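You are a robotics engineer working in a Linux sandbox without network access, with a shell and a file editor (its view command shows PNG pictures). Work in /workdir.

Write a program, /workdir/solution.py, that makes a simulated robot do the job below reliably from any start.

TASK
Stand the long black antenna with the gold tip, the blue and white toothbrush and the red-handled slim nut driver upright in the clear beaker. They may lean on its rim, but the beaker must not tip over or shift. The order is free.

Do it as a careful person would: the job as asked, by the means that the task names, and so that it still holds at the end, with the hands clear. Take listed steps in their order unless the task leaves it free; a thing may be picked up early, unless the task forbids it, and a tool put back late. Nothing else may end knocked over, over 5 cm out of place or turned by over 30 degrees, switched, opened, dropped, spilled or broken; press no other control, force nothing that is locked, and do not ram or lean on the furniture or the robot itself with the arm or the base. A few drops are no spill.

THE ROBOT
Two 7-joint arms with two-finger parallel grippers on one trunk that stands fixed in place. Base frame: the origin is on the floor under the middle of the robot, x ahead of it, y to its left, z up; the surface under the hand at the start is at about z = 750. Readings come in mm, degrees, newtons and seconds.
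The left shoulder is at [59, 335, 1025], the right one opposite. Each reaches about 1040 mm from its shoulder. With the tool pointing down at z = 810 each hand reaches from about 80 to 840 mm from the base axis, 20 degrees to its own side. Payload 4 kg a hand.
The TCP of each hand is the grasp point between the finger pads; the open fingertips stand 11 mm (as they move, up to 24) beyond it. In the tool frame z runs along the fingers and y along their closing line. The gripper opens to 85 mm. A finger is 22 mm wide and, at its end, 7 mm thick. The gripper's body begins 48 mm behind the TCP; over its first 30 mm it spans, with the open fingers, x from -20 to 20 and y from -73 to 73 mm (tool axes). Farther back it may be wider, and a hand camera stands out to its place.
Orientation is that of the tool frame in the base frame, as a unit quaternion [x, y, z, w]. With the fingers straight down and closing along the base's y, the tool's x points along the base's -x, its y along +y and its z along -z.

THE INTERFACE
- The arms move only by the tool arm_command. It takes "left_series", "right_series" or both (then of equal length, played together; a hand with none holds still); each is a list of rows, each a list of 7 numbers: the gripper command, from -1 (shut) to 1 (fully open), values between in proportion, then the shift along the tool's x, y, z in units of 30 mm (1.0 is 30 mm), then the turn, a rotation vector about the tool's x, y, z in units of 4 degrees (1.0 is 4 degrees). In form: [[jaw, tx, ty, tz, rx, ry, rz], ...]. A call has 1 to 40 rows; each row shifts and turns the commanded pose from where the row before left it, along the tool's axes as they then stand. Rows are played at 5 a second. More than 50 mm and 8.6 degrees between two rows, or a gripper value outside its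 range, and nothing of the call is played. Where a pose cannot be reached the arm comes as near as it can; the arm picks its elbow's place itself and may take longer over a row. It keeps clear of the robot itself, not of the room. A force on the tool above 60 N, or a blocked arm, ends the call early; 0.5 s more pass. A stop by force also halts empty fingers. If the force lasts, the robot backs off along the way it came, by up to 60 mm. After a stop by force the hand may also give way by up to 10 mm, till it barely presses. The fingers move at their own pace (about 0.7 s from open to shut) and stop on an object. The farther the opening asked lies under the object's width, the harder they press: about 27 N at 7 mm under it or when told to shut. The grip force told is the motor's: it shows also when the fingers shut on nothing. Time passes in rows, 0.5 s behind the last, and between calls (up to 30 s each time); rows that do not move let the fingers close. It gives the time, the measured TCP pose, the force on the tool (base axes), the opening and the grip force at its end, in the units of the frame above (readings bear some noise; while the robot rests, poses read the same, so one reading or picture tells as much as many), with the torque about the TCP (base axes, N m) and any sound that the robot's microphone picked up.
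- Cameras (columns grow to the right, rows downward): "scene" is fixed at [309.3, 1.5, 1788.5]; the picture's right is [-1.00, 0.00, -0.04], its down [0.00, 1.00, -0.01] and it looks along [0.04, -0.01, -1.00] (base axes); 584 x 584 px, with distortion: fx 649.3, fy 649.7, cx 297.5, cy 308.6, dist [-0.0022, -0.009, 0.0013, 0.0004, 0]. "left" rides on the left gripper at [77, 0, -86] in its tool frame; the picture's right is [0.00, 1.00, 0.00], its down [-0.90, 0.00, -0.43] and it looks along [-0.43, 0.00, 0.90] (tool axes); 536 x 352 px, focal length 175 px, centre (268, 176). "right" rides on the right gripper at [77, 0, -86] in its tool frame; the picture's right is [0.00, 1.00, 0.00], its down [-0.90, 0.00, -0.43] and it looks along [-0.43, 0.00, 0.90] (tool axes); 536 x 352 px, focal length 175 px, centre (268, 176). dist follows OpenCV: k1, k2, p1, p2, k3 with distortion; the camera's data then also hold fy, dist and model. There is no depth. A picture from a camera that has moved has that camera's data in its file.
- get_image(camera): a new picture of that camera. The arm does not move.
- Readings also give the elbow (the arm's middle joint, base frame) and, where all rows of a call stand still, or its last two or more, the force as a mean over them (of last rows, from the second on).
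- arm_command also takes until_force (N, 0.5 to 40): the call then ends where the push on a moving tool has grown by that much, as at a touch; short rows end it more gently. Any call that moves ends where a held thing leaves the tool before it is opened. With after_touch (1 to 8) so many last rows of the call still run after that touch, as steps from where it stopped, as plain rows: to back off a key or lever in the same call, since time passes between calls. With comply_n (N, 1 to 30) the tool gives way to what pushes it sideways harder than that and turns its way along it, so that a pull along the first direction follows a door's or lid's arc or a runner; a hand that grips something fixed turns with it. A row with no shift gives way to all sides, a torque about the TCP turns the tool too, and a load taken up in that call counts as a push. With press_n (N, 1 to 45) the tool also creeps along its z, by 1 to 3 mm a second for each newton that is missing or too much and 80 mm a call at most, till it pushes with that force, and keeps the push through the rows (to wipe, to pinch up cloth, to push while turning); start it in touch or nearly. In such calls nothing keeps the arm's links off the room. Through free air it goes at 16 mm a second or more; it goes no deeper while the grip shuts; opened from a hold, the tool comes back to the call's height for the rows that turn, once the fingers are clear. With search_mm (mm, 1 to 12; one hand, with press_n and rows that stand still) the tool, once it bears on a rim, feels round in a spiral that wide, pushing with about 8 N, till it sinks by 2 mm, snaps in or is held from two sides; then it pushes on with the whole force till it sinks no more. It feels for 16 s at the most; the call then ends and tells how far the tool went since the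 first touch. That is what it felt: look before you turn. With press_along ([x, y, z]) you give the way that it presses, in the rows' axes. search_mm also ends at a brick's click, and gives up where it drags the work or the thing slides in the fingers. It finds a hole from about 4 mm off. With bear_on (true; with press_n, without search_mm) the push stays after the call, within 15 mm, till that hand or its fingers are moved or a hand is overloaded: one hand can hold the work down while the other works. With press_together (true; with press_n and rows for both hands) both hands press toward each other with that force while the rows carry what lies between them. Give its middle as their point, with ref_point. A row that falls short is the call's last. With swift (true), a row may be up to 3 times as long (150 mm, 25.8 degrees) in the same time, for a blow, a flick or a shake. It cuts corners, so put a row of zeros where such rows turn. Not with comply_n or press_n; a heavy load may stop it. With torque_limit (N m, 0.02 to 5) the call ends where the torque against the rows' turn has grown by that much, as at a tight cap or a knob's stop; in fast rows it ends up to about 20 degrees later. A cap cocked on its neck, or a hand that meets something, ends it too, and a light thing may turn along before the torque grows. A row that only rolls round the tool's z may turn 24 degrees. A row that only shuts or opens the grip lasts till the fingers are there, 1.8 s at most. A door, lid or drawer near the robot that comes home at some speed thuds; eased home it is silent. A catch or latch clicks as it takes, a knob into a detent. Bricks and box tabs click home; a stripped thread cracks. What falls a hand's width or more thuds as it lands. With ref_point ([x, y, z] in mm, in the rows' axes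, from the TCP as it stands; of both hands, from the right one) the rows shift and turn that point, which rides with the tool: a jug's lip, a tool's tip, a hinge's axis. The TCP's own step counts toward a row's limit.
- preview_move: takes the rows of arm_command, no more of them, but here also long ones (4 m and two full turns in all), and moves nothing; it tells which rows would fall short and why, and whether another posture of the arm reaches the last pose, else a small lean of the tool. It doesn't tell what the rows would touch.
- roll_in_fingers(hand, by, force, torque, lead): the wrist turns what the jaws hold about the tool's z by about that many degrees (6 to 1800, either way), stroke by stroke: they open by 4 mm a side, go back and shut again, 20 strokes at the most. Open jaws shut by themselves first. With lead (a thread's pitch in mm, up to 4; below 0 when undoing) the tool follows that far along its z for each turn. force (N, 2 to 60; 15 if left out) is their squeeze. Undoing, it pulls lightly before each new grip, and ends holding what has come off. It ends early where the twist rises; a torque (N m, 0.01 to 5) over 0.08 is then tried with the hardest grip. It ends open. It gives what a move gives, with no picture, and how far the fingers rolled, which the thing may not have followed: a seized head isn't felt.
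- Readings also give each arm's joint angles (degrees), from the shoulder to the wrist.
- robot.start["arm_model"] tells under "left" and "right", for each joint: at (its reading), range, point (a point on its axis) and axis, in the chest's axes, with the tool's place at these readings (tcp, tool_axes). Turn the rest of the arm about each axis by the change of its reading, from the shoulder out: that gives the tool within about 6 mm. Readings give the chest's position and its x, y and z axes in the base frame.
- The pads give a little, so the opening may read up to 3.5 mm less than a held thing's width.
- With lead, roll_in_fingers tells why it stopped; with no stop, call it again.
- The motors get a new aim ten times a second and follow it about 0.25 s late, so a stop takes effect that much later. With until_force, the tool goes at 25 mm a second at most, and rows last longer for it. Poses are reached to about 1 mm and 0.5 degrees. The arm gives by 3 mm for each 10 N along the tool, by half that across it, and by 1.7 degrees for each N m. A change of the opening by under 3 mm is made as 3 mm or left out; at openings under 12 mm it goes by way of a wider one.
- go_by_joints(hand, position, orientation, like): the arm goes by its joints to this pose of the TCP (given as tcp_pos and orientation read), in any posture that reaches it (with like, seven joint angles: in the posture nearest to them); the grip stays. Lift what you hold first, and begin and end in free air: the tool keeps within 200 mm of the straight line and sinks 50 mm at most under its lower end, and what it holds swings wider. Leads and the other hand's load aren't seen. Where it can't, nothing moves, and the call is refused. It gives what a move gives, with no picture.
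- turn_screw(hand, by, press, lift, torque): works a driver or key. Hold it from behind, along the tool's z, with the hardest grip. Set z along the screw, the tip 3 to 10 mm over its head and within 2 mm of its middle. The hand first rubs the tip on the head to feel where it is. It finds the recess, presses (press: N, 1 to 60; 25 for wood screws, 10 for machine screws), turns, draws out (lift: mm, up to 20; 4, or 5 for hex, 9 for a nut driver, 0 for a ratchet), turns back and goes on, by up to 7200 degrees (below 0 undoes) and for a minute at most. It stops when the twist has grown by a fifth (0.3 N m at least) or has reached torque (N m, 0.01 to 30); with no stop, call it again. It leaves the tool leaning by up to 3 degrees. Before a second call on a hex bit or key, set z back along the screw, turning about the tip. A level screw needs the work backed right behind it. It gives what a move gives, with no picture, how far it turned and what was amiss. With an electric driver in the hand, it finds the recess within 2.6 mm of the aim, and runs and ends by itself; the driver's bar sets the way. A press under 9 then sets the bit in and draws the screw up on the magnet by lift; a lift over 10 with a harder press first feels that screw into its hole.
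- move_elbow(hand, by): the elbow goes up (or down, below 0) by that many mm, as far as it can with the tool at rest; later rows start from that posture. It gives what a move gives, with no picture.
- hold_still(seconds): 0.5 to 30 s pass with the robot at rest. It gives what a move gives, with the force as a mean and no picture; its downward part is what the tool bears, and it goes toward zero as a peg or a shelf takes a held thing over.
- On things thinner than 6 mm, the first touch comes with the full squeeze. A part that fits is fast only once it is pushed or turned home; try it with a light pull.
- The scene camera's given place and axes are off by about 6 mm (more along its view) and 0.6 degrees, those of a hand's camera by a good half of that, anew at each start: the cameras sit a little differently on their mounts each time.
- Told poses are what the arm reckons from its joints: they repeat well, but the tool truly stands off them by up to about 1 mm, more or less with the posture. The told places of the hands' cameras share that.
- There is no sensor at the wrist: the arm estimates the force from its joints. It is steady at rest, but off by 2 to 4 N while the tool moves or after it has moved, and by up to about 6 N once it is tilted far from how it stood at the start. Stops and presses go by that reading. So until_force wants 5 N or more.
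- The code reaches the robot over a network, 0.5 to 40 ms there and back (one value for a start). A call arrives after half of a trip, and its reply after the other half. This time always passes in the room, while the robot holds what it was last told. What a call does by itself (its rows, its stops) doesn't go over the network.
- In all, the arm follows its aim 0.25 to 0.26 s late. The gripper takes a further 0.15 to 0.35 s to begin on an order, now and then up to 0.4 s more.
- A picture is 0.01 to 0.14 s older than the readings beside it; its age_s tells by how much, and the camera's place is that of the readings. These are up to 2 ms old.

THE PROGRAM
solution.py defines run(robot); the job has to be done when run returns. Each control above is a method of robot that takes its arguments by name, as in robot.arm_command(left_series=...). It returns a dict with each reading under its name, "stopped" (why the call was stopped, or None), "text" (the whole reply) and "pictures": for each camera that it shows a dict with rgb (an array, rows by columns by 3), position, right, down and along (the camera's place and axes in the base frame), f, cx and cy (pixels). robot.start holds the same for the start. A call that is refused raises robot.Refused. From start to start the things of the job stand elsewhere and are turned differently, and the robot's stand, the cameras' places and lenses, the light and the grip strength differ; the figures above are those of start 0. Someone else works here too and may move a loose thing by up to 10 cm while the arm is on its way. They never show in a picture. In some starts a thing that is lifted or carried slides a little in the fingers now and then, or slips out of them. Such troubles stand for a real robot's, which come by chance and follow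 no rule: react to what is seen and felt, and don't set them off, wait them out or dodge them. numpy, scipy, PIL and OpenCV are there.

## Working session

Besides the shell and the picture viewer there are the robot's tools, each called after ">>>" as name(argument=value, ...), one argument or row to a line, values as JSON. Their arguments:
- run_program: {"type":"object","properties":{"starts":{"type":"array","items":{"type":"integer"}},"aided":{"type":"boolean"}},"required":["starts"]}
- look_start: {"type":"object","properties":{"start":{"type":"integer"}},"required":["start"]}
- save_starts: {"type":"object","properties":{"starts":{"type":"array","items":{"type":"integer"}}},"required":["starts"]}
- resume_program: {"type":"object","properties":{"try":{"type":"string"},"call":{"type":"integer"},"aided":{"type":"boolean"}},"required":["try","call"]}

Start 0 reads:
clock: 0.0
left_tcp_pos: [409.6, 209.2, 1105.9]
left_orientation: [0.001, 1.0, 0.0, 0.001]
left_force: [0.0, 0.0, 0.0]
left_wrist_torque: [0.0, 0.0, 0.0]
left_grip_width: 85.2
left_finger_force: 0.0
left_joint angles: [-8.5, 9.9, -33.2, 86.3, 5.5, 85.3, 155.3]
left_elbow: [127.0, 346.0, 1440.0]
right_tcp_pos: [505.0, -201.2, 1041.4]
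right_orientation: [0.0, 1.0, 0.0, 0.0]
right_force: [0.0, 0.0, 0.0]
right_wrist_torque: [0.0, 0.0, 0.0]
right_grip_width: 85.2
right_finger_force: 0.1
right_joint angles: [-18.3, 33.0, -60.1, 78.8, 28.3, 84.0, 139.5]
right_elbow: [269.9, -408.8, 1381.0]
chest position: [0.1, -0.1, 1024.8]
chest axes: [[1.0, -0.0004, 0.0], [0.0004, 1.0, 0.0], [0.0, 0.0, 1.0]]
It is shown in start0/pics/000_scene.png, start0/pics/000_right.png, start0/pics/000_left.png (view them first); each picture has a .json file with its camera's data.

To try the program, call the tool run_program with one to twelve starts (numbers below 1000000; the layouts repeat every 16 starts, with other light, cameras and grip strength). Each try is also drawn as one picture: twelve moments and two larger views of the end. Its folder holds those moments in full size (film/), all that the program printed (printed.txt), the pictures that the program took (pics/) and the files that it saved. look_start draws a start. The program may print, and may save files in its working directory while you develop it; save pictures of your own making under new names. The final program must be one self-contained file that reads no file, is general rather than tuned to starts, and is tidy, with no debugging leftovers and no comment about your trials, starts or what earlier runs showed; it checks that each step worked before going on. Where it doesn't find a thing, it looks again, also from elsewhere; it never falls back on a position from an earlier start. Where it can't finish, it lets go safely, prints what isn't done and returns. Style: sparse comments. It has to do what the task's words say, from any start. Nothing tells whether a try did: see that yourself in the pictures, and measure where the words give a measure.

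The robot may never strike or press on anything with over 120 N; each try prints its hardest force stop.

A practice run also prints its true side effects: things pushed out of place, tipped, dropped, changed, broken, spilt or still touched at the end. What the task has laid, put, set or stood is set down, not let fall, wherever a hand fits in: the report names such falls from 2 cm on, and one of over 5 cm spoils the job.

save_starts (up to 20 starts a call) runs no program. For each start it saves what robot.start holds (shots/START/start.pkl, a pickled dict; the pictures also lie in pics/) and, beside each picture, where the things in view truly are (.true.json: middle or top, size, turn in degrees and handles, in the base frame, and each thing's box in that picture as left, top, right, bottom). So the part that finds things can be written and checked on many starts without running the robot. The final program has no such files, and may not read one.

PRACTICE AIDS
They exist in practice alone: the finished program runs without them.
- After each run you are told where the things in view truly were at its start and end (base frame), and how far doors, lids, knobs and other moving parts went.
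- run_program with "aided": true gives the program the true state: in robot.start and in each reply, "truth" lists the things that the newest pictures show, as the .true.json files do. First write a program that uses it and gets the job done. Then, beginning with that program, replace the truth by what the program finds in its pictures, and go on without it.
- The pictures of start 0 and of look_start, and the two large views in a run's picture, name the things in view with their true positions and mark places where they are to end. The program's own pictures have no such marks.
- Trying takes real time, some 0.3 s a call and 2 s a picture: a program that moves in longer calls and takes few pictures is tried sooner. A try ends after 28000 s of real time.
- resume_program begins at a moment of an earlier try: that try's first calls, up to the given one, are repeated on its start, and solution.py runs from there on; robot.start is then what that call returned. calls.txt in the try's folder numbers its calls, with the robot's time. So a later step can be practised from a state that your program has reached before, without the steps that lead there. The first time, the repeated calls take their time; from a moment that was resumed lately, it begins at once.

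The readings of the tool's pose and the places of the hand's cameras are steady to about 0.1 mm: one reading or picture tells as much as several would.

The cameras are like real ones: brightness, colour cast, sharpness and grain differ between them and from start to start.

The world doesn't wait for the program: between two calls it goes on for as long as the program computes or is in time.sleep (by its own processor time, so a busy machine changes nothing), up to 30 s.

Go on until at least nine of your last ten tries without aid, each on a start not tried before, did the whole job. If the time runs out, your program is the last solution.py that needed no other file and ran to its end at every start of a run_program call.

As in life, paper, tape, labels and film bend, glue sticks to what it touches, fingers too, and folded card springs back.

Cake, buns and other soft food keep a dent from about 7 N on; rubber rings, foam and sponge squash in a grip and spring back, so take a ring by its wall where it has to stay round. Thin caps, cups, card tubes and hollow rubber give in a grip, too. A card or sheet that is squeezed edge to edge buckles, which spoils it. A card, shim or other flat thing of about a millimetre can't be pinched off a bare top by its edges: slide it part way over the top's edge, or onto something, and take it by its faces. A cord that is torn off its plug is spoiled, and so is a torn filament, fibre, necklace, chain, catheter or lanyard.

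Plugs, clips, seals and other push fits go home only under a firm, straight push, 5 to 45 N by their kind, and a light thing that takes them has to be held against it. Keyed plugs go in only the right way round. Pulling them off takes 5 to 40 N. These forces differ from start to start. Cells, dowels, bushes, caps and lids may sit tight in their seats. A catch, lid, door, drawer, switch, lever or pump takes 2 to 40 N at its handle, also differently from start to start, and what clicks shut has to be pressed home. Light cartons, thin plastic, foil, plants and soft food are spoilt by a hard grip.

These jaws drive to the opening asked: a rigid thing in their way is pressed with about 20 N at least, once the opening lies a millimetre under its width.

```bash
cd /workdir; ls -laR . | head -50; cat start0/pics/*.json; nproc; free -g; python3 -c "import sys,numpy,scipy,cv2;print(sys.version,numpy.__version__,scipy.__version__,cv2.__version__)"
```

```text
.:
total 16
drwxr-xr-x  4 agent agent 4096 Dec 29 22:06 .
drwxr-xr-x 22 root  root  4096 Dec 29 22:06 ..
drwxr-xr-x  2 agent agent 4096 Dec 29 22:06 pics
drwxr-xr-x  3 agent agent 4096 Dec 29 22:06 start0

./pics:
total 8
drwxr-xr-x 2 agent agent 4096 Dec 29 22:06 .
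drwxr-xr-x 4 agent agent 4096 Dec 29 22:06 ..

./start0:
total 12
drwxr-xr-x 3 agent agent 4096 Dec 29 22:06 .
drwxr-xr-x 4 agent agent 4096 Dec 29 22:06 ..
drwxr-xr-x 2 agent agent 4096 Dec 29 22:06 pics

./start0/pics:
total 1056
drwxr-xr-x 2 agent agent   4096 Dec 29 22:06 .
drwxr-xr-x 3 agent agent   4096 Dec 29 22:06 ..
-rw-r--r-- 1 agent agent    194 Jan  1  1970 000_left.json
-rw-r--r-- 1 agent agent 292358 Jan  1  1970 000_left.png
-rw-r--r-- 1 agent agent    193 Jan  1  1970 000_right.json
-rw-r--r-- 1 agent agent 280773 Jan  1  1970 000_right.png
-rw-r--r-- 1 agent agent    270 Jan  1  1970 000_scene.json
-rw-r--r-- 1 agent agent 479479 Jan  1  1970 000_scene.png
{"position": [332.9, 208.7, 1192.4], "right": [0.0021, 1.0, 0.0004], "down": [0.9025, -0.0021, 0.4307], "along": [0.4307, -0.0006, -0.9025], "f": 174.7, "cx": 268.0, "cy": 176.0, "age_s": 0.032}{"position": [427.8, -200.5, 1127.7], "right": [0.0018, 1.0, 0.0002], "down": [0.903, -0.0017, 0.4297], "along": [0.4297, -0.0006, -0.903], "f": 174.7, "cx": 268.0, "cy": 176.0, "age_s": 0.023}{"position": [309.3, 1.5, 1788.5], "right": [-0.9993, 0.0004, -0.037], "down": [0.0006, 1.0, -0.0053], "along": [0.037, -0.0054, -0.9993], "f": 649.3, "cx": 297.5, "cy": 308.6, "fy": 649.7, "dist": [-0.0022, -0.009, 0.0013, 0.0004, 0], "model": "radial", "age_s": 0.036}2
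               total        used        free      shared  buff/cache   available
Mem:               3           0           3           0           0           3
Swap:              0           0           0
3.13.15 (main, Aug  5 2026, 12:25:43) [GCC 15.3.0] 2.3.5 1.16.1 4.12.0
```

View /workdir/start0/pics/000_scene.png

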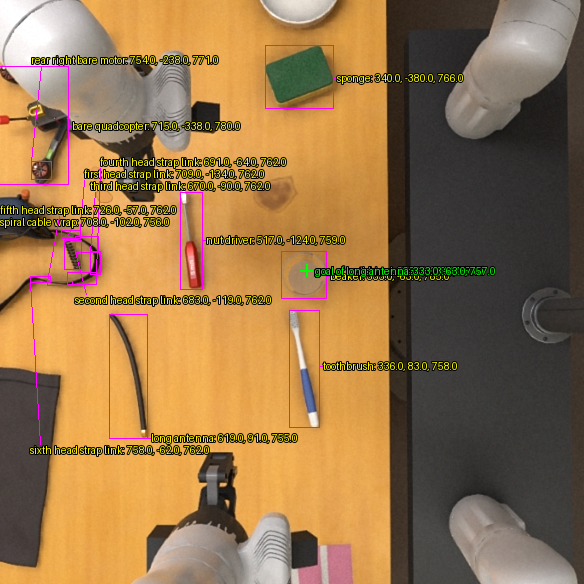

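View /workdir/start0/pics/000_right.png

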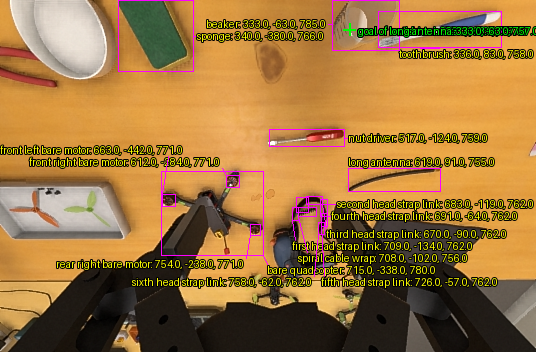

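View /workdir/start0/pics/000_left.png

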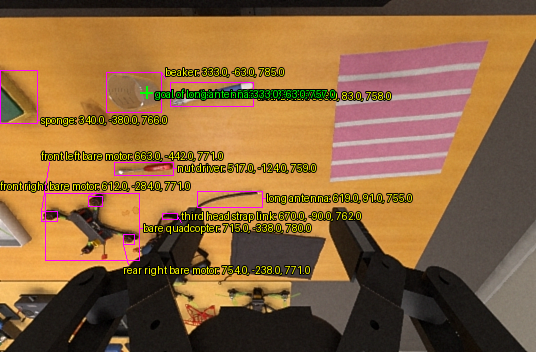

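>>> save_starts(
  starts=[0,1,2,3,4,5,6,7,8,9,10,11,12,13,14,15],
)

```text
shots/0: start.pkl, pics/000_scene.true.json, pics/000_right.true.json, pics/000_left.true.json
shots/1: start.pkl, pics/000_scene.true.json, pics/000_right.true.json, pics/000_left.true.json
shots/2: start.pkl, pics/000_scene.true.json, pics/000_right.true.json, pics/000_left.true.json
shots/3: start.pkl, pics/000_scene.true.json, pics/000_right.true.json, pics/000_left.true.json
shots/4: start.pkl, pics/000_scene.true.json, pics/000_right.true.json, pics/000_left.true.json
shots/5: start.pkl, pics/000_scene.true.json, pics/000_right.true.json, pics/000_left.true.json
shots/6: start.pkl, pics/000_scene.true.json, pics/000_right.true.json, pics/000_left.true.json
shots/7: start.pkl, pics/000_scene.true.json, pics/000_right.true.json, pics/000_left.true.json
shots/8: start.pkl, pics/000_scene.true.json, pics/000_right.true.json, pics/000_left.true.json
shots/9: start.pkl, pics/000_scene.true.json, pics/000_right.true.json, pics/000_left.true.json
shots/10: start.pkl, pics/000_scene.true.json, pics/000_right.true.json, pics/000_left.true.json
shots/11: start.pkl, pics/000_scene.true.json, pics/000_right.true.json, pics/000_left.true.json
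shots/12: start.pkl, pics/000_scene.true.json, pics/000_right.true.json, pics/000_left.true.json
shots/13: start.pkl, pics/000_scene.true.json, pics/000_right.true.json, pics/000_left.true.json
shots/14: start.pkl, pics/000_scene.true.json, pics/000_right.true.json, pics/000_left.true.json
shots/15: start.pkl, pics/000_scene.true.json, pics/000_right.true.json, pics/000_left.true.json
```

```bash
cd /workdir; ls -R shots/0; cat shots/0/pics/000_scene.true.json; python3 -c "
import pickle
d=pickle.load(open('shots/0/start.pkl','rb'))
for k,v in d.items():
    if k=='pictures':
        for c,p in v.items(): print(c,{a:(b if a!='rgb' else b.shape) for a,b in p.items()})
    else: print(k,repr(v))
"
```

```text
shots/0:
pics
start.pkl

shots/0/pics:
000_left.json
000_left.png
000_left.true.json
000_right.json
000_right.png
000_right.true.json
000_scene.json
000_scene.png
000_scene.true.json
{"time_s": 0.0, "things": [{"name": "toothbrush", "centre": [336.0, 83.0, 758.0], "size": [190.0, 15.0, 17.0], "yaw": -79.0, "tilt": 0, "foot_top_z": [750.0, 767.0], "handles": [[329.0, 120.0, 754.0]], "box": [289, 310, 319, 427]}, {"name": "beaker", "centre": [333.0, -63.0, 785.0], "size": [68.0, 66.0, 70.0], "yaw": 81.0, "tilt": 0, "foot_top_z": [750.0, 820.0], "box": [281, 251, 326, 298]}, {"name": "nut driver", "centre": [517.0, -124.0, 759.0], "size": [155.0, 20.0, 17.0], "yaw": -83.0, "tilt": 0, "foot_top_z": [750.0, 767.0], "box": [180, 192, 202, 289]}, {"name": "long antenna", "centre": [619.0, 91.0, 755.0], "size": [206.0, 43.0, 13.0], "yaw": 97.0, "tilt": 0, "foot_top_z": [748.0, 761.0], "box": [109, 314, 147, 438]}, {"name": "front right bare motor", "centre": [612.0, -284.0, 771.0], "moves": "turns", "axis": [0.0, 0.0, 1.0], "pivot": [612.0, -284.0, 766.0], "now": -0.0, "shut_open":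 [0.0, 360.0]}, {"name": "second head strap link", "centre": [683.0, -119.0, 762.0], "moves": "turns", "axis": [0.0, 0.0, 1.0], "pivot": [697.0, -129.0, 762.0], "now": -0.0, "shut_open": [-60.0, 60.0], "box": [75, 236, 98, 252]}, {"name": "third head strap link", "centre": [670.0, -90.0, 762.0], "moves": "turns", "axis": [0.0, 0.0, 1.0], "pivot": [669.0, -107.0, 762.0], "now": -0.0, "shut_open": [-60.0, 60.0], "box": [90, 251, 100, 274]}, {"name": "first head strap link", "centre": [709.0, -134.0, 762.0], "moves": "turns", "axis": [0.0, 0.0, 1.0], "pivot": [720.0, -139.0, 762.0], "now": -0.0, "shut_open": [-60.0, 60.0], "box": [61, 230, 80, 238]}, {"name": "fourth head strap link", "centre": [691.0, -64.0, 762.0], "moves": "turns", "axis": [0.0, 0.0, 1.0], "pivot": [673.0, -72.0, 762.0], "now": -0.0, "shut_open": [-60.0, 60.0], "box": [67, 272, 96, 284]}, {"name": "spiral cable wrap", "centre": [708.0, -102.0, 756.0], "size": [47.0, 12.0, 12.0], "yaw": 112.0, "tilt": 0, "foot_top_z": [750.0, 762.0], "box": [64, 240, 81, 269]}, {"name": "sponge", "centre": [340.0, -380.0, 766.0], "corners": [[308.0, -424.0, 753.0], [392.0, -393.0, 753.0], [372.0, -337.0, 767.0], [287.0, -367.0, 779.0]], "top_z": 782.0, "box": [265, 45, 333, 108]}, {"name": "rear right bare motor", "centre": [754.0, -238.0, 771.0], "moves": "turns", "axis": [0.0, 0.0, 1.0], "pivot": [754.0, -238.0, 766.0], "now": -0.0, "shut_open": [0.0, 360.0], "box": [31, 161, 51, 179]}, {"name": "bare quadcopter", "centre": [715.0, -338.0, 780.0], "size": [199.0, 203.0, 59.0], "yaw": -162.0, "tilt": 0, "foot_top_z": [750.0, 809.0], "box": [-4, 66, 68, 184]}, {"name": "fifth head strap link", "centre": [726.0, -57.0, 762.0], "moves": "turns", "axis": [0.0, 0.0, 1.0], "pivot": [710.0, -56.0, 762.0], "now": -0.0, "shut_open":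 [-60.0, 60.0], "box": [47, 281, 72, 285]}, {"name": "front left bare motor", "centre": [663.0, -442.0, 771.0], "moves": "turns", "axis": [0.0, 0.0, 1.0], "pivot": [663.0, -442.0, 766.0], "now": 0.0, "shut_open": [0.0, 360.0]}, {"name": "sixth head strap link", "centre": [758.0, -62.0, 762.0], "moves": "turns", "axis": [0.0, 0.0, 1.0], "pivot": [743.0, -58.0, 762.0], "now": -0.0, "shut_open": [-60.0, 60.0], "box": [30, 276, 50, 282]}]}stopped None
text 'clock: 0.0\nleft_tcp_pos: [409.6, 209.2, 1105.9]\nleft_orientation: [0.001, 1.0, 0.0, 0.001]\nleft_force: [0.0, 0.0, 0.0]\nleft_wrist_torque: [0.0, 0.0, 0.0]\nleft_grip_width: 85.2\nleft_finger_force: 0.0\nleft_joint angles: [-8.5, 9.9, -33.2, 86.3, 5.5, 85.3, 155.3]\nleft_elbow: [127.0, 346.0, 1440.0]\nright_tcp_pos: [505.0, -201.2, 1041.4]\nright_orientation: [0.0, 1.0, 0.0, 0.0]\nright_force: [0.0, 0.0, 0.0]\nright_wrist_torque: [0.0, 0.0, 0.0]\nright_grip_width: 85.2\nright_finger_force: 0.1\nright_joint angles: [-18.3, 33.0, -60.1, 78.8, 28.3, 84.0, 139.5]\nright_elbow: [269.9, -408.8, 1381.0]\nchest position: [0.1, -0.1, 1024.8]\nchest axes: [[1.0, -0.0004, 0.0], [0.0004, 1.0, 0.0], [0.0, 0.0, 1.0]]'
clock 0.0
left_tcp_pos [409.6, 209.2, 1105.9]
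left_orientation [0.001, 1.0, 0.0, 0.001]
left_force [0.0, 0.0, 0.0]
left_wrist_torque [0.0, 0.0, 0.0]
left_grip_width 85.2
left_finger_force 0.0
left_joint angles [-8.5, 9.9, -33.2, 86.3, 5.5, 85.3, 155.3]
left_elbow [127.0, 346.0, 1440.0]
right_tcp_pos [505.0, -201.2, 1041.4]
right_orientation [0.0, 1.0, 0.0, 0.0]
right_force [0.0, 0.0, 0.0]
right_wrist_torque [0.0, 0.0, 0.0]
right_grip_width 85.2
right_finger_force 0.1
right_joint angles [-18.3, 33.0, -60.1, 78.8, 28.3, 84.0, 139.5]
right_elbow [269.9, -408.8, 1381.0]
chest position [0.1, -0.1, 1024.8]
chest axes [[1.0, -0.0004, 0.0], [0.0004, 1.0, 0.0], [0.0, 0.0, 1.0]]
scene {'position': array([3.0930e+02, 1.5000e+00, 1.7885e+03]), 'right': array([-9.993e-01,  4.000e-04, -3.700e-02]), 'down': array([ 6.0e-04,  1.0e+00, -5.3e-03]), 'along': array([ 0.037 , -0.0054, -0.9993]), 'f': 649.3, 'cx': 297.5, 'cy': 308.6, 'fy': 649.7, 'dist': array([-0.0022, -0.009 ,  0.0013,  0.0004,  0.    ]), 'model': 'radial', 'age_s': 0.036, 'rgb': (584, 584, 3)}
right {'position': array([ 427.8, -200.5, 1127.7]), 'right': array([1.8e-03, 1.0e+00, 2.0e-04]), 'down': array([ 0.903 , -0.0017,  0.4297]), 'along': array([ 4.297e-01, -6.000e-04, -9.030e-01]), 'f': 174.7, 'cx': 268.0, 'cy': 176.0, 'age_s': 0.023, 'rgb': (352, 536, 3)}
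left {'position': array([ 332.9,  208.7, 1192.4]), 'right': array([2.1e-03, 1.0e+00, 4.0e-04]), 'down': array([ 0.9025, -0.0021,  0.4307]), 'along': array([ 4.307e-01, -6.000e-04, -9.025e-01]), 'f': 174.7, 'cx': 268.0, 'cy': 176.0, 'age_s': 0.032, 'rgb': (352, 536, 3)}
arm_model {'left': {'at': [-8.49, 9.9, -33.19, 86.3, 5.47, 85.35, 155.29], 'range': [[-175.0, 175.0], [-126.0, 126.0], [-175.0, 175.0], [2.0, 145.0], [-175.0, 175.0], [-117.0, 117.0], [-175.0, 175.0]], 'point': [[60.0, 330.0, -128.4], [59.2, 335.3, 0.0], [94.0, 347.0, 207.3], [127.2, 346.5, 415.1], [313.3, 253.8, 399.0], [409.1, 209.4, 390.5], [409.2, 209.4, 223.1]], 'axis': [[0.0, 0.0, -1.0], [-0.1476, 0.989, 0.0], [0.17, 0.0254, 0.9851], [0.4097, 0.9073, -0.0941], [0.9053, -0.4171, -0.08], [0.4185, 0.9082, 0.001], [0.0013, 0.0004, -1.0]], 'slides': [False, False, False, False, False, False, False], 'tcp': [409.4, 209.4, 81.0], 'tool_axes': [[-1.0, 0.0006, -0.0013], [0.0006, 1.0, 0.0004], [0.0013, 0.0004, -1.0]]}, 'right': {'at': [-18.28, 33.01, -60.09, 78.81, 28.34, 84.0, 139.51], 'range': [[-175.0, 175.0], [-126.0, 126.0], [-175.0, 175.0], [2.0, 145.0], [-175.0, 175.0], [-117.0, 117.0], [-175.0, 175.0]], 'point': [[60.0, -330.0, -128.4], [58.3, -335.1, 0.0], [165.1, -377.1, 176.4], [270.6, -408.6, 355.8], [424.9, -269.6, 337.2], [504.9, -201.1, 326.2], [504.9, -200.8, 158.8]], 'axis': [[0.0, 0.0, 1.0], [0.3137, 0.9495, 0.0], [-0.5173, 0.1709, -0.8386], [-0.5337, 0.7015, 0.4722], [-0.7566, -0.6456, 0.1038], [-0.6491, 0.7607, 0.0001], [-0.0004, -0.0005, 1.0]], 'slides': [False, False, False, False, False, False, False], 'tcp': [504.9, -200.8, 16.7], 'tool_axes': [[-1.0, 0.0003, -0.0004], [0.0003, 1.0, 0.0005], [0.0004, 0.0005, -1.0]]}}
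```

```bash
cd /workdir; python3 -c "
import json,pickle,numpy as np,cv2
ims=[]
for s in range(16):
    d=pickle.load(open(f'shots/{s}/start.pkl','rb'))
    T={}
    for c in ['scene','left','right']:
        for t in json.load(open(f'shots/{s}/pics/000_{c}.true.json'))['things']: T.setdefault(t['name'],t)
    print(s,d['left_tcp_pos'],d['right_tcp_pos'],d['scene']['position'],d['scene']['f'],d['left']['f'],d['chest position'])
    for n in ['beaker','toothbrush','nut driver','long antenna']:
        t=T.get(n); print('   ',n,t and (t['centre'],t['size'],t['yaw'],t['tilt'],t['foot_top_z'],t.get('handles')))
    print('   ',[n for n in T if 'link' not in n and 'motor' not in n and n not in ['beaker','toothbrush','nut driver','long antenna']])
    ims.append(d['scene']['rgb'][...,::-1])
for k in range(4):
    cv2.imwrite(f'pics/m{k}.png',np.vstack([np.hstack(ims[4*k:4*k+2]),np.hstack(ims[4*k+2:4*k+4])]))
"
```

```text
Traceback (most recent call last):
  File "<string>", line 9, in <module>
    print(s,d['left_tcp_pos'],d['right_tcp_pos'],d['scene']['position'],d['scene']['f'],d['left']['f'],d['chest position'])
                                                 ~^^^^^^^^^
KeyError: 'scene'
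```

View /workdir/pics/m0.png

```text
The path /workdir/pics/m0.png does not exist. Please provide a valid path.
```

View /workdir/pics/m1.png

```text
The path /workdir/pics/m1.png does not exist. Please provide a valid path.
```

View /workdir/pics/m2.png

```text
The path /workdir/pics/m2.png does not exist. Please provide a valid path.
```

View /workdir/pics/m3.png

```text
The path /workdir/pics/m3.png does not exist. Please provide a valid path.
```

```bash
cd /workdir; python3 -c "
import json,pickle,numpy as np,cv2
ims=[]
for s in range(16):
    d=pickle.load(open(f'shots/{s}/start.pkl','rb'));P=d['pictures']
    T={}
    for c in ['scene','left','right']:
        for t in json.load(open(f'shots/{s}/pics/000_{c}.true.json'))['things']: T.setdefault(t['name'],t)
    print(s,d['left_tcp_pos'],d['right_tcp_pos'],P['scene']['position'],P['scene']['f'],P['left']['f'],d['chest position'])
    for n in ['beaker','toothbrush','nut driver','long antenna']:
        t=T.get(n); print('   ',n,t and (t['centre'],t['size'],t['yaw'],t['tilt'],t['foot_top_z'],t.get('handles')))
    print('   ',[n for n in T if 'link' not in n and 'motor' not in n and n not in ['beaker','toothbrush','nut driver','long antenna']])
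    ims.append(P['scene']['rgb'][...,::-1])
for k in range(4):
    cv2.imwrite(f'pics/m{k}.png',np.vstack([np.hstack(ims[4*k:4*k+2]),np.hstack(ims[4*k+2:4*k+4])]))
"
```

```text
0 [409.6, 209.2, 1105.9] [505.0, -201.2, 1041.4] [3.0930e+02 1.5000e+00 1.7885e+03] 649.3 174.7 [0.1, -0.1, 1024.8]
    beaker ([333.0, -63.0, 785.0], [68.0, 66.0, 70.0], 81.0, 0, [750.0, 820.0], None)
    toothbrush ([336.0, 83.0, 758.0], [190.0, 15.0, 17.0], -79.0, 0, [750.0, 767.0], [[329.0, 120.0, 754.0]])
    nut driver ([517.0, -124.0, 759.0], [155.0, 20.0, 17.0], -83.0, 0, [750.0, 767.0], None)
    long antenna ([619.0, 91.0, 755.0], [206.0, 43.0, 13.0], 97.0, 0, [748.0, 761.0], None)
    ['spiral cable wrap', 'sponge', 'bare quadcopter']
1 [504.5, 202.0, 1054.9] [425.3, -175.4, 1082.9] [ 161.1   63.8 1748.1] 660.2 174.7 [-0.1, -0.0, 1024.8]
    beaker ([413.0, -16.0, 785.0], [68.0, 66.0, 70.0], 115.0, 0, [750.0, 820.0], None)
    toothbrush ([503.0, -220.0, 758.0], [190.0, 15.0, 17.0], -121.0, 0, [750.0, 767.0], [[522.0, -187.0, 754.0]])
    nut driver ([673.0, 69.0, 759.0], [155.0, 20.0, 17.0], 97.0, 0, [750.0, 767.0], None)
    long antenna ([471.0, 284.0, 755.0], [206.0, 43.0, 13.0], 9.0, 0, [748.0, 761.0], None)
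    ['sponge', 'spiral cable wrap']
2 [398.9, 228.7, 1108.9] [443.3, -122.0, 1127.7] [ 665.8   82.6 1690.8] 686.7 174.7 [0.1, -0.0, 1024.7]
    beaker ([429.0, -93.0, 785.0], [68.0, 66.0, 70.0], 153.0, 0, [750.0, 820.0], None)
    toothbrush ([402.0, 83.0, 758.0], [190.0, 15.0, 17.0], 76.0, 0, [750.0, 767.0], [[393.0, 46.0, 754.0]])
    nut driver ([592.0, 25.0, 759.0], [155.0, 20.0, 17.0], 64.0, 0, [750.0, 767.0], None)
    long antenna ([454.0, 268.0, 755.0], [206.0, 43.0, 13.0], -161.0, 0, [748.0, 761.0], None)
    []
3 [453.3, 76.8, 1113.4] [404.5, -362.8, 1138.1] [ 496.6 -272.3 1827.1] 499.8 174.7 [0.0, 0.0, 1024.9]
    beaker ([513.0, -434.0, 785.0], [68.0, 66.0, 70.0], -4.0, 0, [750.0, 820.0], None)
    toothbrush ([609.0, -67.0, 758.0], [190.0, 15.0, 17.0], 129.0, 0, [750.0, 767.0], [[633.0, -97.0, 754.0]])
    nut driver ([259.0, 21.0, 759.0], [155.0, 20.0, 17.0], -83.0, 0, [750.0, 767.0], None)
    long antenna ([373.0, -132.0, 755.0], [206.0, 43.0, 13.0], -22.0, 0, [748.0, 761.0], None)
    ['sponge', 'cleaning dish']
4 [504.6, 372.4, 1095.7] [366.4, -84.8, 1139.8] [ 645.   106.2 1722.3] 683.9 174.7 [-0.2, -0.1, 1025.0]
    beaker ([602.0, -115.0, 785.0], [68.0, 66.0, 70.0], 134.0, 0, [750.0, 820.0], None)
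    toothbrush ([606.0, -10.0, 758.0], [190.0, 15.0, 17.0], -21.0, 0, [750.0, 767.0], [[571.0, 4.0, 754.0]])
    nut driver ([478.0, 240.0, 759.0], [155.0, 20.0, 17.0], -109.0, 0, [750.0, 767.0], None)
    long antenna ([323.0, 289.0, 755.0], [206.0, 43.0, 13.0], -166.0, 0, [748.0, 761.0], None)
    ['dish cloth']
5 [429.5, 165.3, 1061.1] [438.2, -138.4, 1139.8] [ 281.5  -80.8 1789. ] 561.6 174.7 [0.0, -0.1, 1024.8]
    beaker ([334.0, -245.0, 785.0], [68.0, 66.0, 70.0], -29.0, 0, [750.0, 820.0], None)
    toothbrush ([591.0, 10.0, 758.0], [190.0, 15.0, 17.0], -35.0, 0, [750.0, 767.0], [[560.0, 31.0, 754.0]])
    nut driver ([384.0, 29.0, 759.0], [155.0, 20.0, 17.0], -45.0, 0, [750.0, 767.0], None)
    long antenna ([467.0, 199.0, 755.0], [206.0, 43.0, 13.0], -16.0, 0, [748.0, 761.0], None)
    []
6 [479.1, 256.7, 1047.2] [445.2, -115.0, 1076.3] [ 784.1   25.7 1718.6] 784.9 174.7 [0.1, 0.0, 1024.7]
    beaker ([588.0, -127.0, 785.0], [68.0, 66.0, 70.0], -15.0, 0, [750.0, 820.0], None)
    toothbrush ([554.0, 119.0, 758.0], [190.0, 15.0, 17.0], 13.0, 0, [750.0, 767.0], [[517.0, 110.0, 754.0]])
    nut driver ([524.0, -23.0, 759.0], [155.0, 20.0, 17.0], -163.0, 0, [750.0, 767.0], None)
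    long antenna ([605.0, 256.0, 755.0], [206.0, 43.0, 13.0], 32.0, 0, [748.0, 761.0], None)
    ['dish cloth', 'sponge', 'spiral cable wrap']
7 [498.1, 217.3, 1058.2] [414.6, -200.2, 1074.8] [ 660.4   33.4 1784.8] 690.8 174.7 [-0.0, 0.0, 1025.0]
    beaker ([344.0, -146.0, 785.0], [68.0, 66.0, 70.0], 105.0, 0, [750.0, 820.0], None)
    toothbrush ([526.0, -181.0, 758.0], [190.0, 15.0, 17.0], -82.0, 0, [750.0, 767.0], [[520.0, -144.0, 754.0]])
    nut driver ([349.0, -59.0, 759.0], [155.0, 20.0, 17.0], -5.0, 0, [750.0, 767.0], None)
    long antenna ([544.0, 218.0, 755.0], [206.0, 43.0, 13.0], 59.0, 0, [748.0, 761.0], None)
    ['sponge', 'dish cloth', 'spiral cable wrap', 'bare quadcopter']
8 [503.7, 203.7, 1051.3] [416.3, -196.2, 1107.1] [ 793.4  344.  1767.5] 546.2 174.7 [0.1, -0.1, 1024.7]
    beaker ([665.0, -174.0, 785.0], [68.0, 66.0, 70.0], 80.0, 0, [750.0, 820.0], None)
    toothbrush ([515.0, -112.0, 758.0], [190.0, 15.0, 17.0], 158.0, 0, [750.0, 767.0], [[550.0, -126.0, 754.0]])
    nut driver ([660.0, 100.0, 759.0], [155.0, 20.0, 17.0], 61.0, 0, [750.0, 767.0], None)
    long antenna ([719.0, 336.0, 755.0], [206.0, 43.0, 13.0], -84.0, 0, [748.0, 761.0], None)
    ['dish cloth', 'sponge']
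9 [481.8, 444.6, 1069.9] [375.0, -29.8, 1126.7] [  88.     2.7 1772.1] 585.0 174.7 [0.0, 0.1, 1024.7]
    beaker ([432.0, -197.0, 785.0], [68.0, 66.0, 70.0], -121.0, 0, [750.0, 820.0], None)
    toothbrush ([495.0, 25.0, 758.0], [190.0, 15.0, 17.0], -79.0, 0, [750.0, 767.0], [[487.0, 62.0, 754.0]])
    nut driver ([262.0, 313.0, 759.0], [155.0, 20.0, 17.0], -111.0, 0, [750.0, 767.0], None)
    long antenna ([483.0, 258.0, 755.0], [206.0, 43.0, 13.0], 24.0, 0, [748.0, 761.0], None)
    ['dish cloth']
10 [450.9, 303.1, 1050.0] [376.3, -4.1, 1126.6] [ 110.3   -5.2 1679.7] 787.9 174.7 [-0.1, 0.1, 1024.8]
    beaker ([421.0, -62.0, 785.0], [68.0, 66.0, 70.0], 50.0, 0, [750.0, 820.0], None)
    toothbrush ([529.0, 109.0, 758.0], [190.0, 15.0, 17.0], 83.0, 0, [750.0, 767.0], [[524.0, 71.0, 754.0]])
    nut driver ([396.0, 260.0, 759.0], [155.0, 20.0, 17.0], -95.0, 0, [750.0, 767.0], None)
    long antenna ([306.0, 175.0, 755.0], [206.0, 43.0, 13.0], -84.0, 0, [748.0, 761.0], None)
    ['dish cloth']
11 [420.8, 183.9, 1093.4] [502.1, -206.8, 1051.6] [ 141.4 -133.9 1738.3] 687.3 174.7 [-0.1, -0.1, 1024.8]
    beaker ([517.0, -248.0, 785.0], [68.0, 66.0, 70.0], 3.0, 0, [750.0, 820.0], None)
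    toothbrush ([317.0, 36.0, 758.0], [190.0, 15.0, 17.0], 92.0, 0, [750.0, 767.0], [[319.0, -2.0, 754.0]])
    nut driver ([446.0, 210.0, 759.0], [155.0, 20.0, 17.0], -121.0, 0, [750.0, 767.0], None)
    long antenna ([511.0, -2.0, 755.0], [206.0, 43.0, 13.0], -132.0, 0, [748.0, 761.0], None)
    ['sponge', 'spiral cable wrap', 'bare quadcopter', 'dish cloth']
12 [430.4, 161.6, 1097.5] [430.4, -161.9, 1064.7] [ 645.9 -372.7 2136.9] 820.1 174.7 [0.1, -0.0, 1024.8]
    beaker ([388.0, -222.0, 785.0], [68.0, 66.0, 70.0], 117.0, 0, [750.0, 820.0], None)
    toothbrush ([538.0, -105.0, 758.0], [190.0, 15.0, 17.0], 123.0, 0, [750.0, 767.0], [[559.0, -137.0, 754.0]])
    nut driver ([257.0, 188.0, 759.0], [155.0, 20.0, 17.0], -26.0, 0, [750.0, 767.0], None)
    long antenna ([622.0, 144.0, 755.0], [206.0, 43.0, 13.0], -27.0, 0, [748.0, 761.0], None)
    ['sponge', 'spiral cable wrap', 'bare quadcopter']
13 [415.4, 351.8, 1105.0] [453.4, -75.1, 1093.2] [ 208.6  249.7 1757.6] 604.0 174.7 [0.0, -0.2, 1024.7]
    beaker ([362.0, 16.0, 785.0], [68.0, 66.0, 70.0], 75.0, 0, [750.0, 820.0], None)
    toothbrush ([588.0, 42.0, 758.0], [190.0, 15.0, 17.0], -180.0, 0, [750.0, 767.0], [[626.0, 42.0, 754.0]])
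    nut driver ([375.0, 313.0, 759.0], [155.0, 20.0, 17.0], -175.0, 0, [750.0, 767.0], None)
    long antenna ([586.0, 256.0, 755.0], [206.0, 43.0, 13.0], -143.0, 0, [748.0, 761.0], None)
    ['dish cloth', 'spiral cable wrap', 'sponge']
14 [444.9, 116.1, 1069.7] [448.5, -307.0, 1090.5] [ 323.2 -200.5 1810.2] 589.5 174.7 [-0.2, 0.0, 1024.9]
    beaker ([281.0, -243.0, 785.0], [68.0, 66.0, 70.0], 23.0, 0, [750.0, 820.0], None)
    toothbrush ([435.0, -207.0, 758.0], [190.0, 15.0, 17.0], 64.0, 0, [750.0, 767.0], [[418.0, -241.0, 754.0]])
    nut driver ([618.0, 43.0, 759.0], [155.0, 20.0, 17.0], -145.0, 0, [750.0, 767.0], None)
    long antenna ([358.0, 29.0, 755.0], [206.0, 43.0, 13.0], 10.0, 0, [748.0, 761.0], None)
    ['sponge', 'cleaning dish', 'bare quadcopter']
15 [494.2, 225.2, 1037.1] [489.3, -236.4, 1072.5] [ 396.   -81.2 1819.8] 668.7 174.7 [-0.0, 0.2, 1024.8]
    beaker ([308.0, -47.0, 785.0], [68.0, 66.0, 70.0], 121.0, 0, [750.0, 820.0], None)
    toothbrush ([486.0, -168.0, 758.0], [190.0, 15.0, 17.0], -106.0, 0, [750.0, 767.0], [[497.0, -132.0, 754.0]])
    nut driver ([368.0, 93.0, 759.0], [155.0, 20.0, 17.0], -94.0, 0, [750.0, 767.0], None)
    long antenna ([586.0, 119.0, 755.0], [206.0, 43.0, 13.0], -117.0, 0, [748.0, 761.0], None)
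    ['sponge', 'cleaning dish', 'spiral cable wrap', 'bare quadcopter']
```

View /workdir/pics/m0.png

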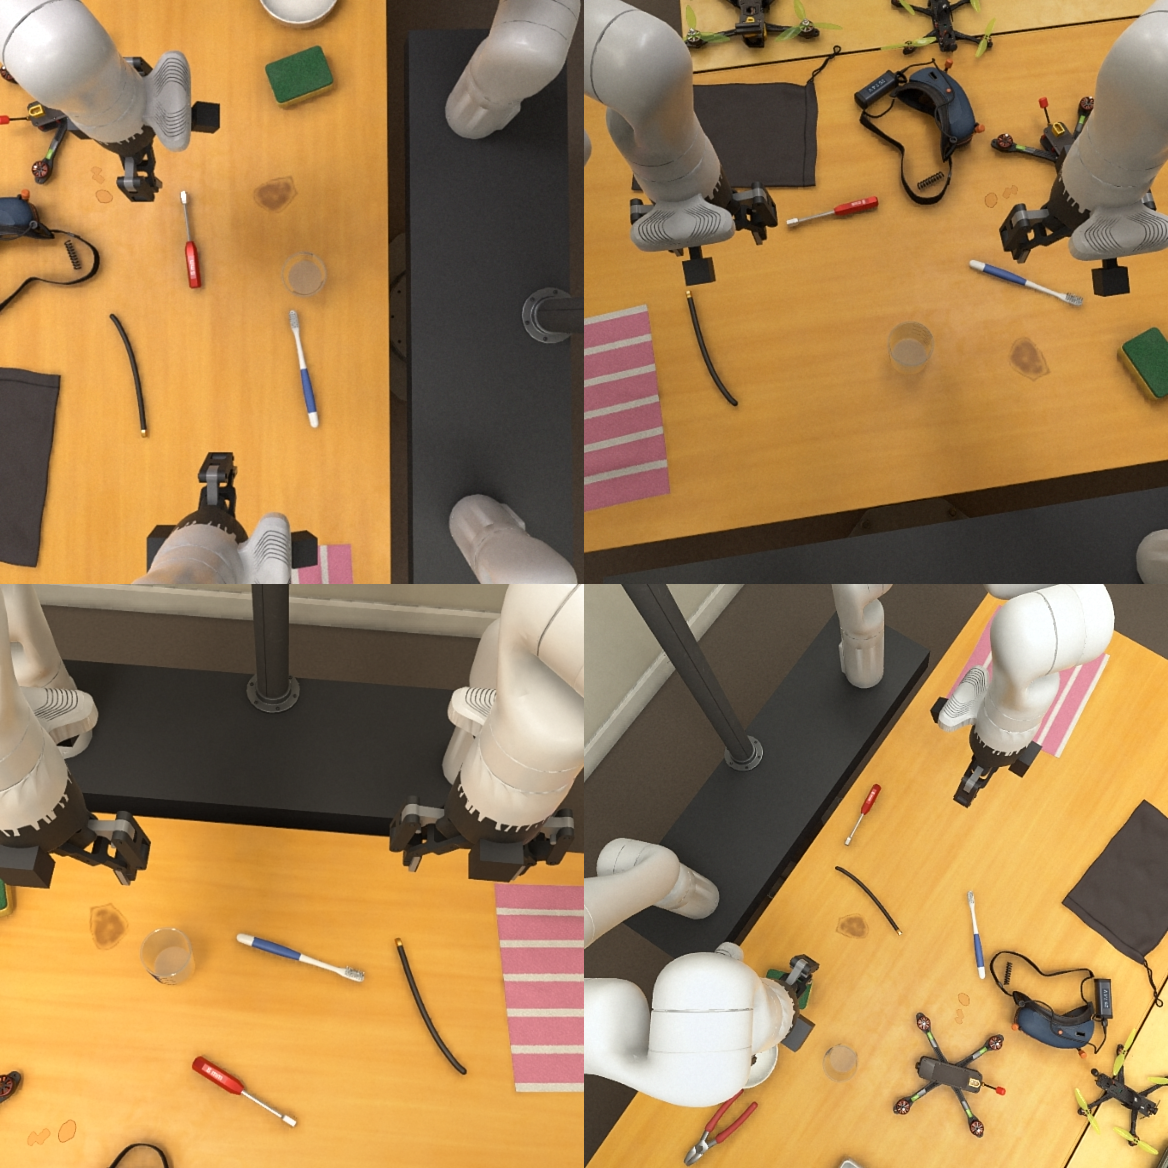

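View /workdir/pics/m1.png

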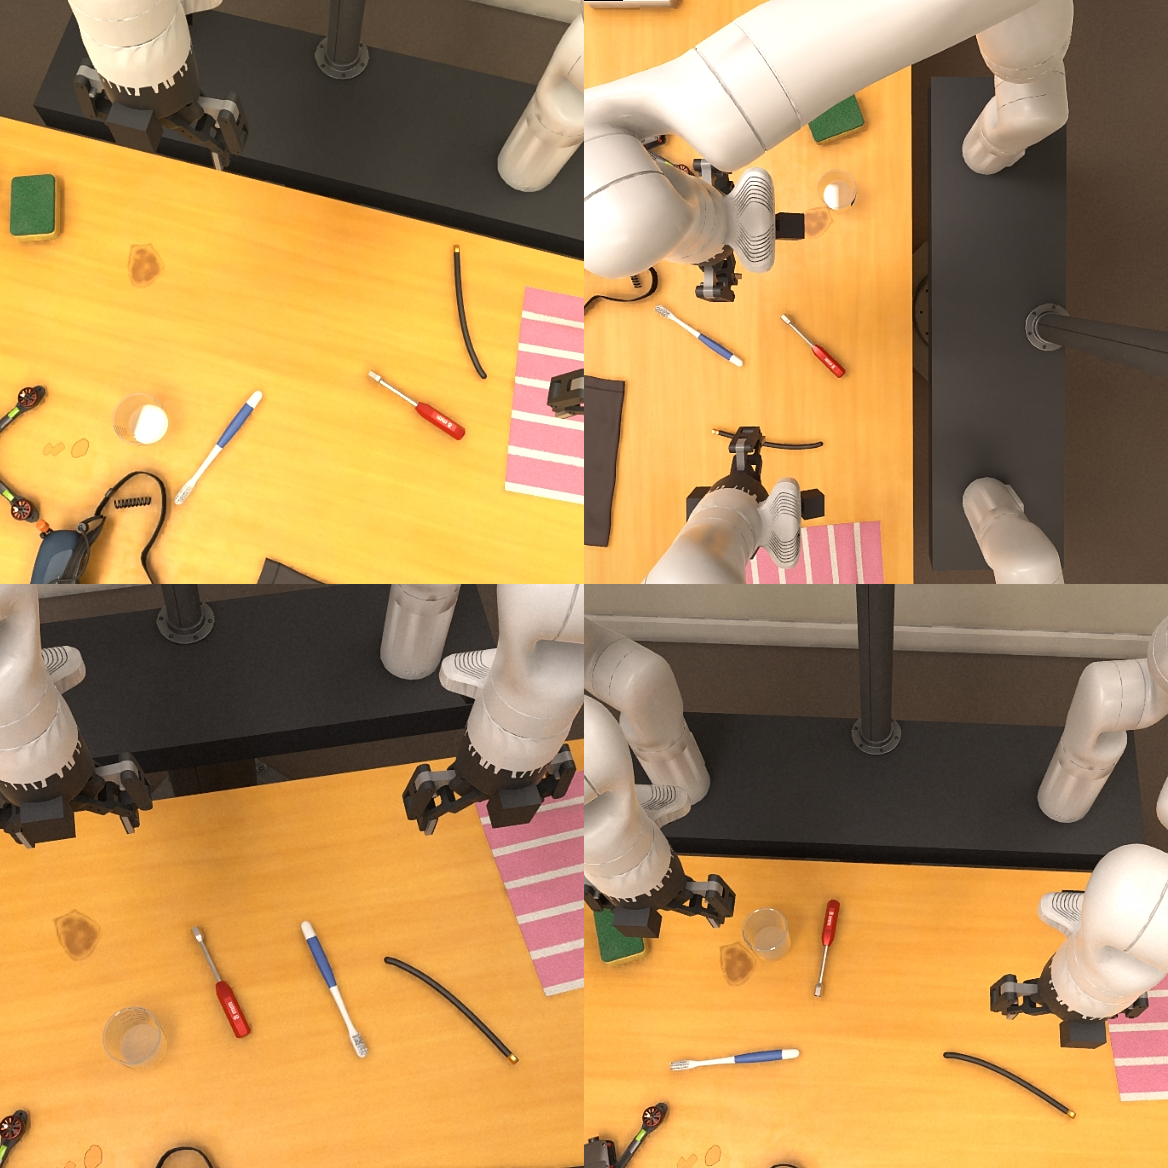

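View /workdir/pics/m2.png

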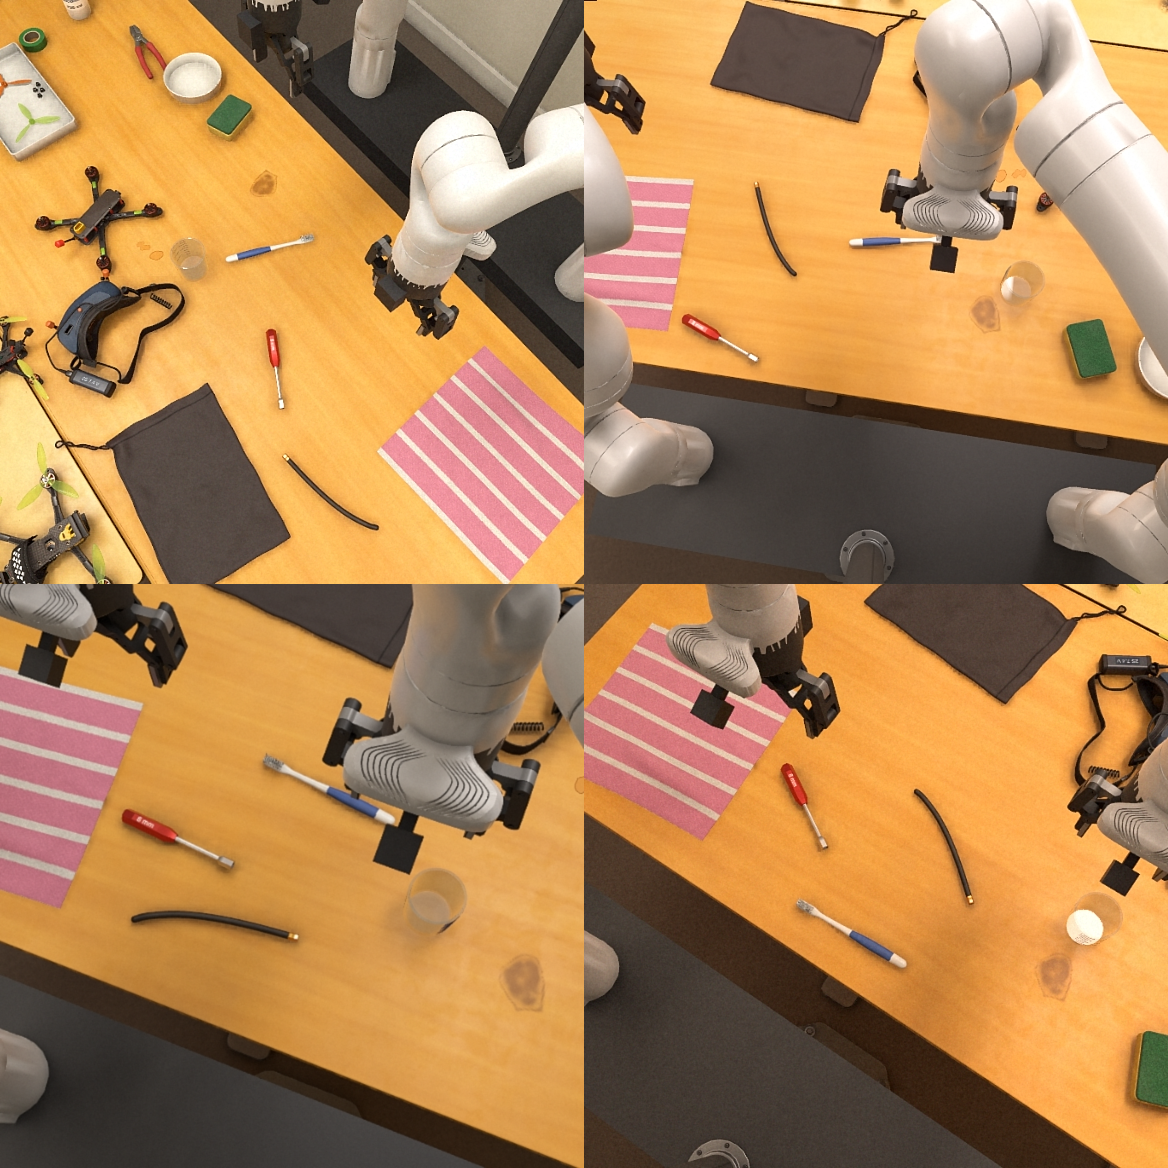

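View /workdir/pics/m3.png

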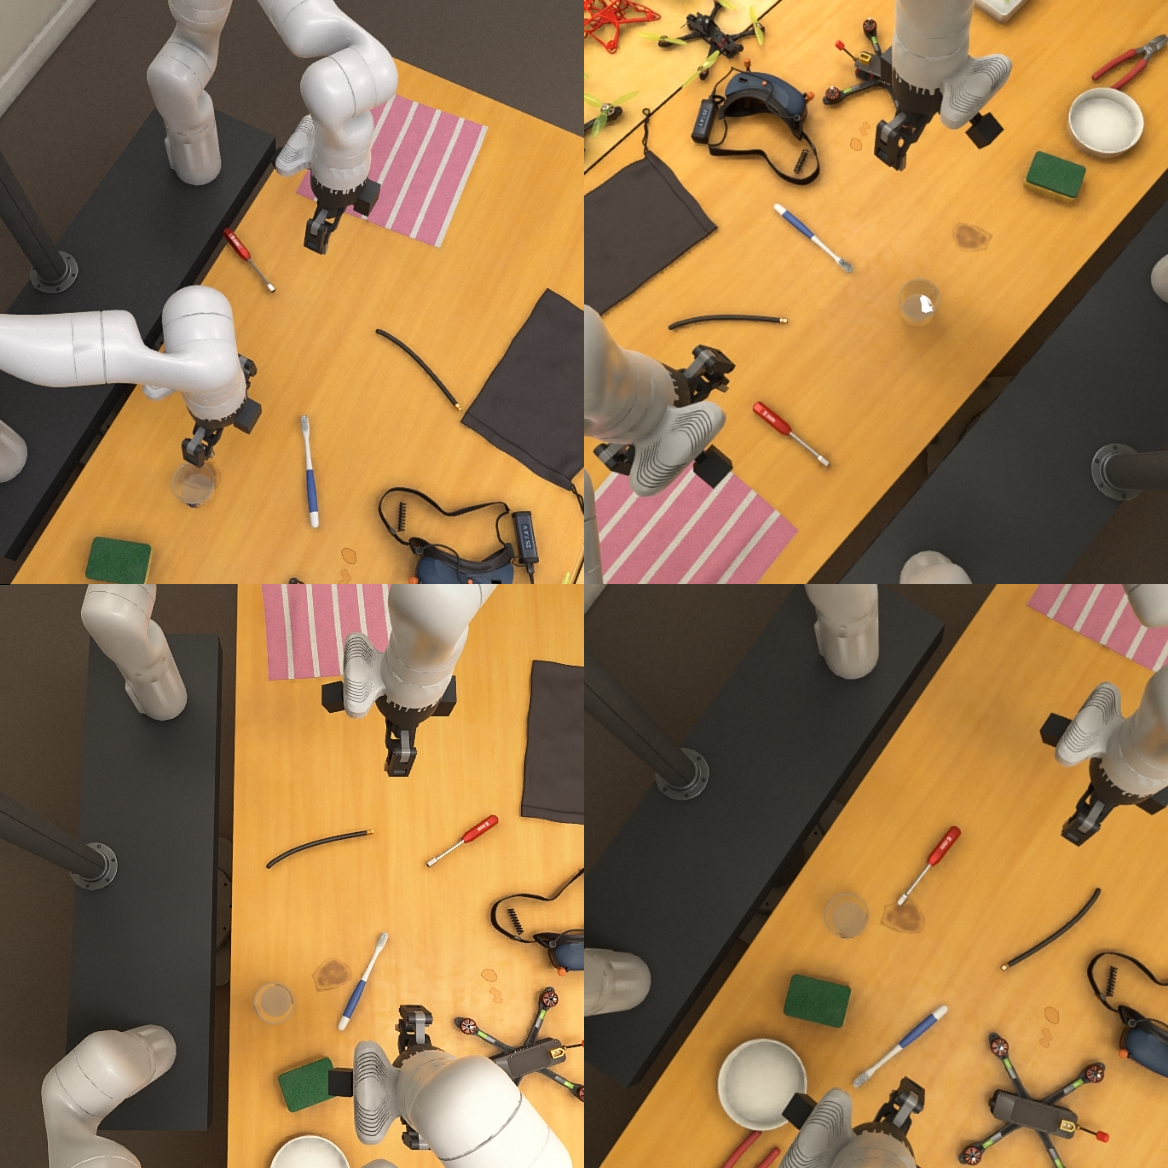

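```bash
mkdir -p /workdir/dev; cd /workdir; cat > dev/explore1.py <<'EOF'
import numpy as np, pickle, time
from scipy.spatial.transform import Rotation as Rot

def frame(z, x):
    z=np.array(z,float); z/=np.linalg.norm(z); x=np.array(x,float); x-=z*(x@z); x/=np.linalg.norm(x)
    return np.column_stack([x,np.cross(z,x),z])

def run(robot):
    S={'r':robot.start}
    print([k for k in robot.start], [a for a in dir(robot) if not a.startswith('_')])
    def pose(h):
        r=S['r']; return np.array(r[h+'_tcp_pos']), Rot.from_quat(r[h+'_orientation']).as_matrix()
    def move(h,p,R,jaw=1,step=40,**kw):
        p0,R0=pose(h); p=np.array(p,float)
        rv=Rot.from_matrix(R0.T@R).as_rotvec()
        n=int(max(1,np.ceil(np.linalg.norm(p-p0)/step),np.ceil(np.degrees(np.linalg.norm(rv))/8)))
        rows=[]
        for i in range(n):
            Ri=R0@Rot.from_rotvec(rv*i/n).as_matrix()
            rows.append([jaw]+list(Ri.T@(p-p0)/n/30)+list(np.degrees(rv)/n/4))
        t=time.time()
        S['r']=r=robot.arm_command(**{h+'_series':rows},**kw)
        p1,R1=pose(h)
        print(h,n,'err',np.round(p1-p,1),np.round(np.degrees(Rot.from_matrix(R1@R.T).as_rotvec()),2),r['stopped'],list(r.get('pictures',{})),r['clock'],r[h+'_joint angles'],round(time.time()-t,2))
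        return r
    shots=[]
    def snap(c):
        r=robot.get_image(camera=c); shots.append((c,r['pictures'][c])); return r
    T={t['name']:t for t in robot.start['truth']} if isinstance(robot.start['truth'],list) else robot.start['truth']
    print(type(robot.start['truth']))
    b=np.array([333,-63,750.])
    D=frame([0,0,-1],[-1,0,0])
    r=move('right',b+[77,0,150],D); print(r['text'])
    r=snap('right'); print(r['text'], [k for k in r])
    move('right',b+[30,0,130],D); snap('right')
    R=frame([0.3,0.64,-0.707],[-0.3,-0.64,-0.707])
    move('right',b+[0,0,150],R); snap('right'); snap('scene')
    move('right',b+[-10,-25,110],R); snap('right')
    move('right',b+[0,0,200],R)
    move('right',[517,-124,850],D); snap('right')
    move('right',[600,60,850],D,jaw=-0.3); snap('right')
    move('right',[360,80,880],D,jaw=-1); snap('right')
    move('right',[450,-100,1000],D)
    R=frame([0,-1,-0.0],[0,0,1])
    print(robot.preview_move(left_series=[[1,0,0,0,0,0,40]])['text'])
    r=robot.go_by_joints(hand='left',position=[450,120,1000],orientation=list(Rot.from_matrix(R).as_quat())); S['r']=r; print(r['text'])
    snap('left'); snap('scene')
    pickle.dump(shots,open('shots.pkl','wb'))
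EOF
cp dev/explore1.py solution.py
```

```text
(no output)
```

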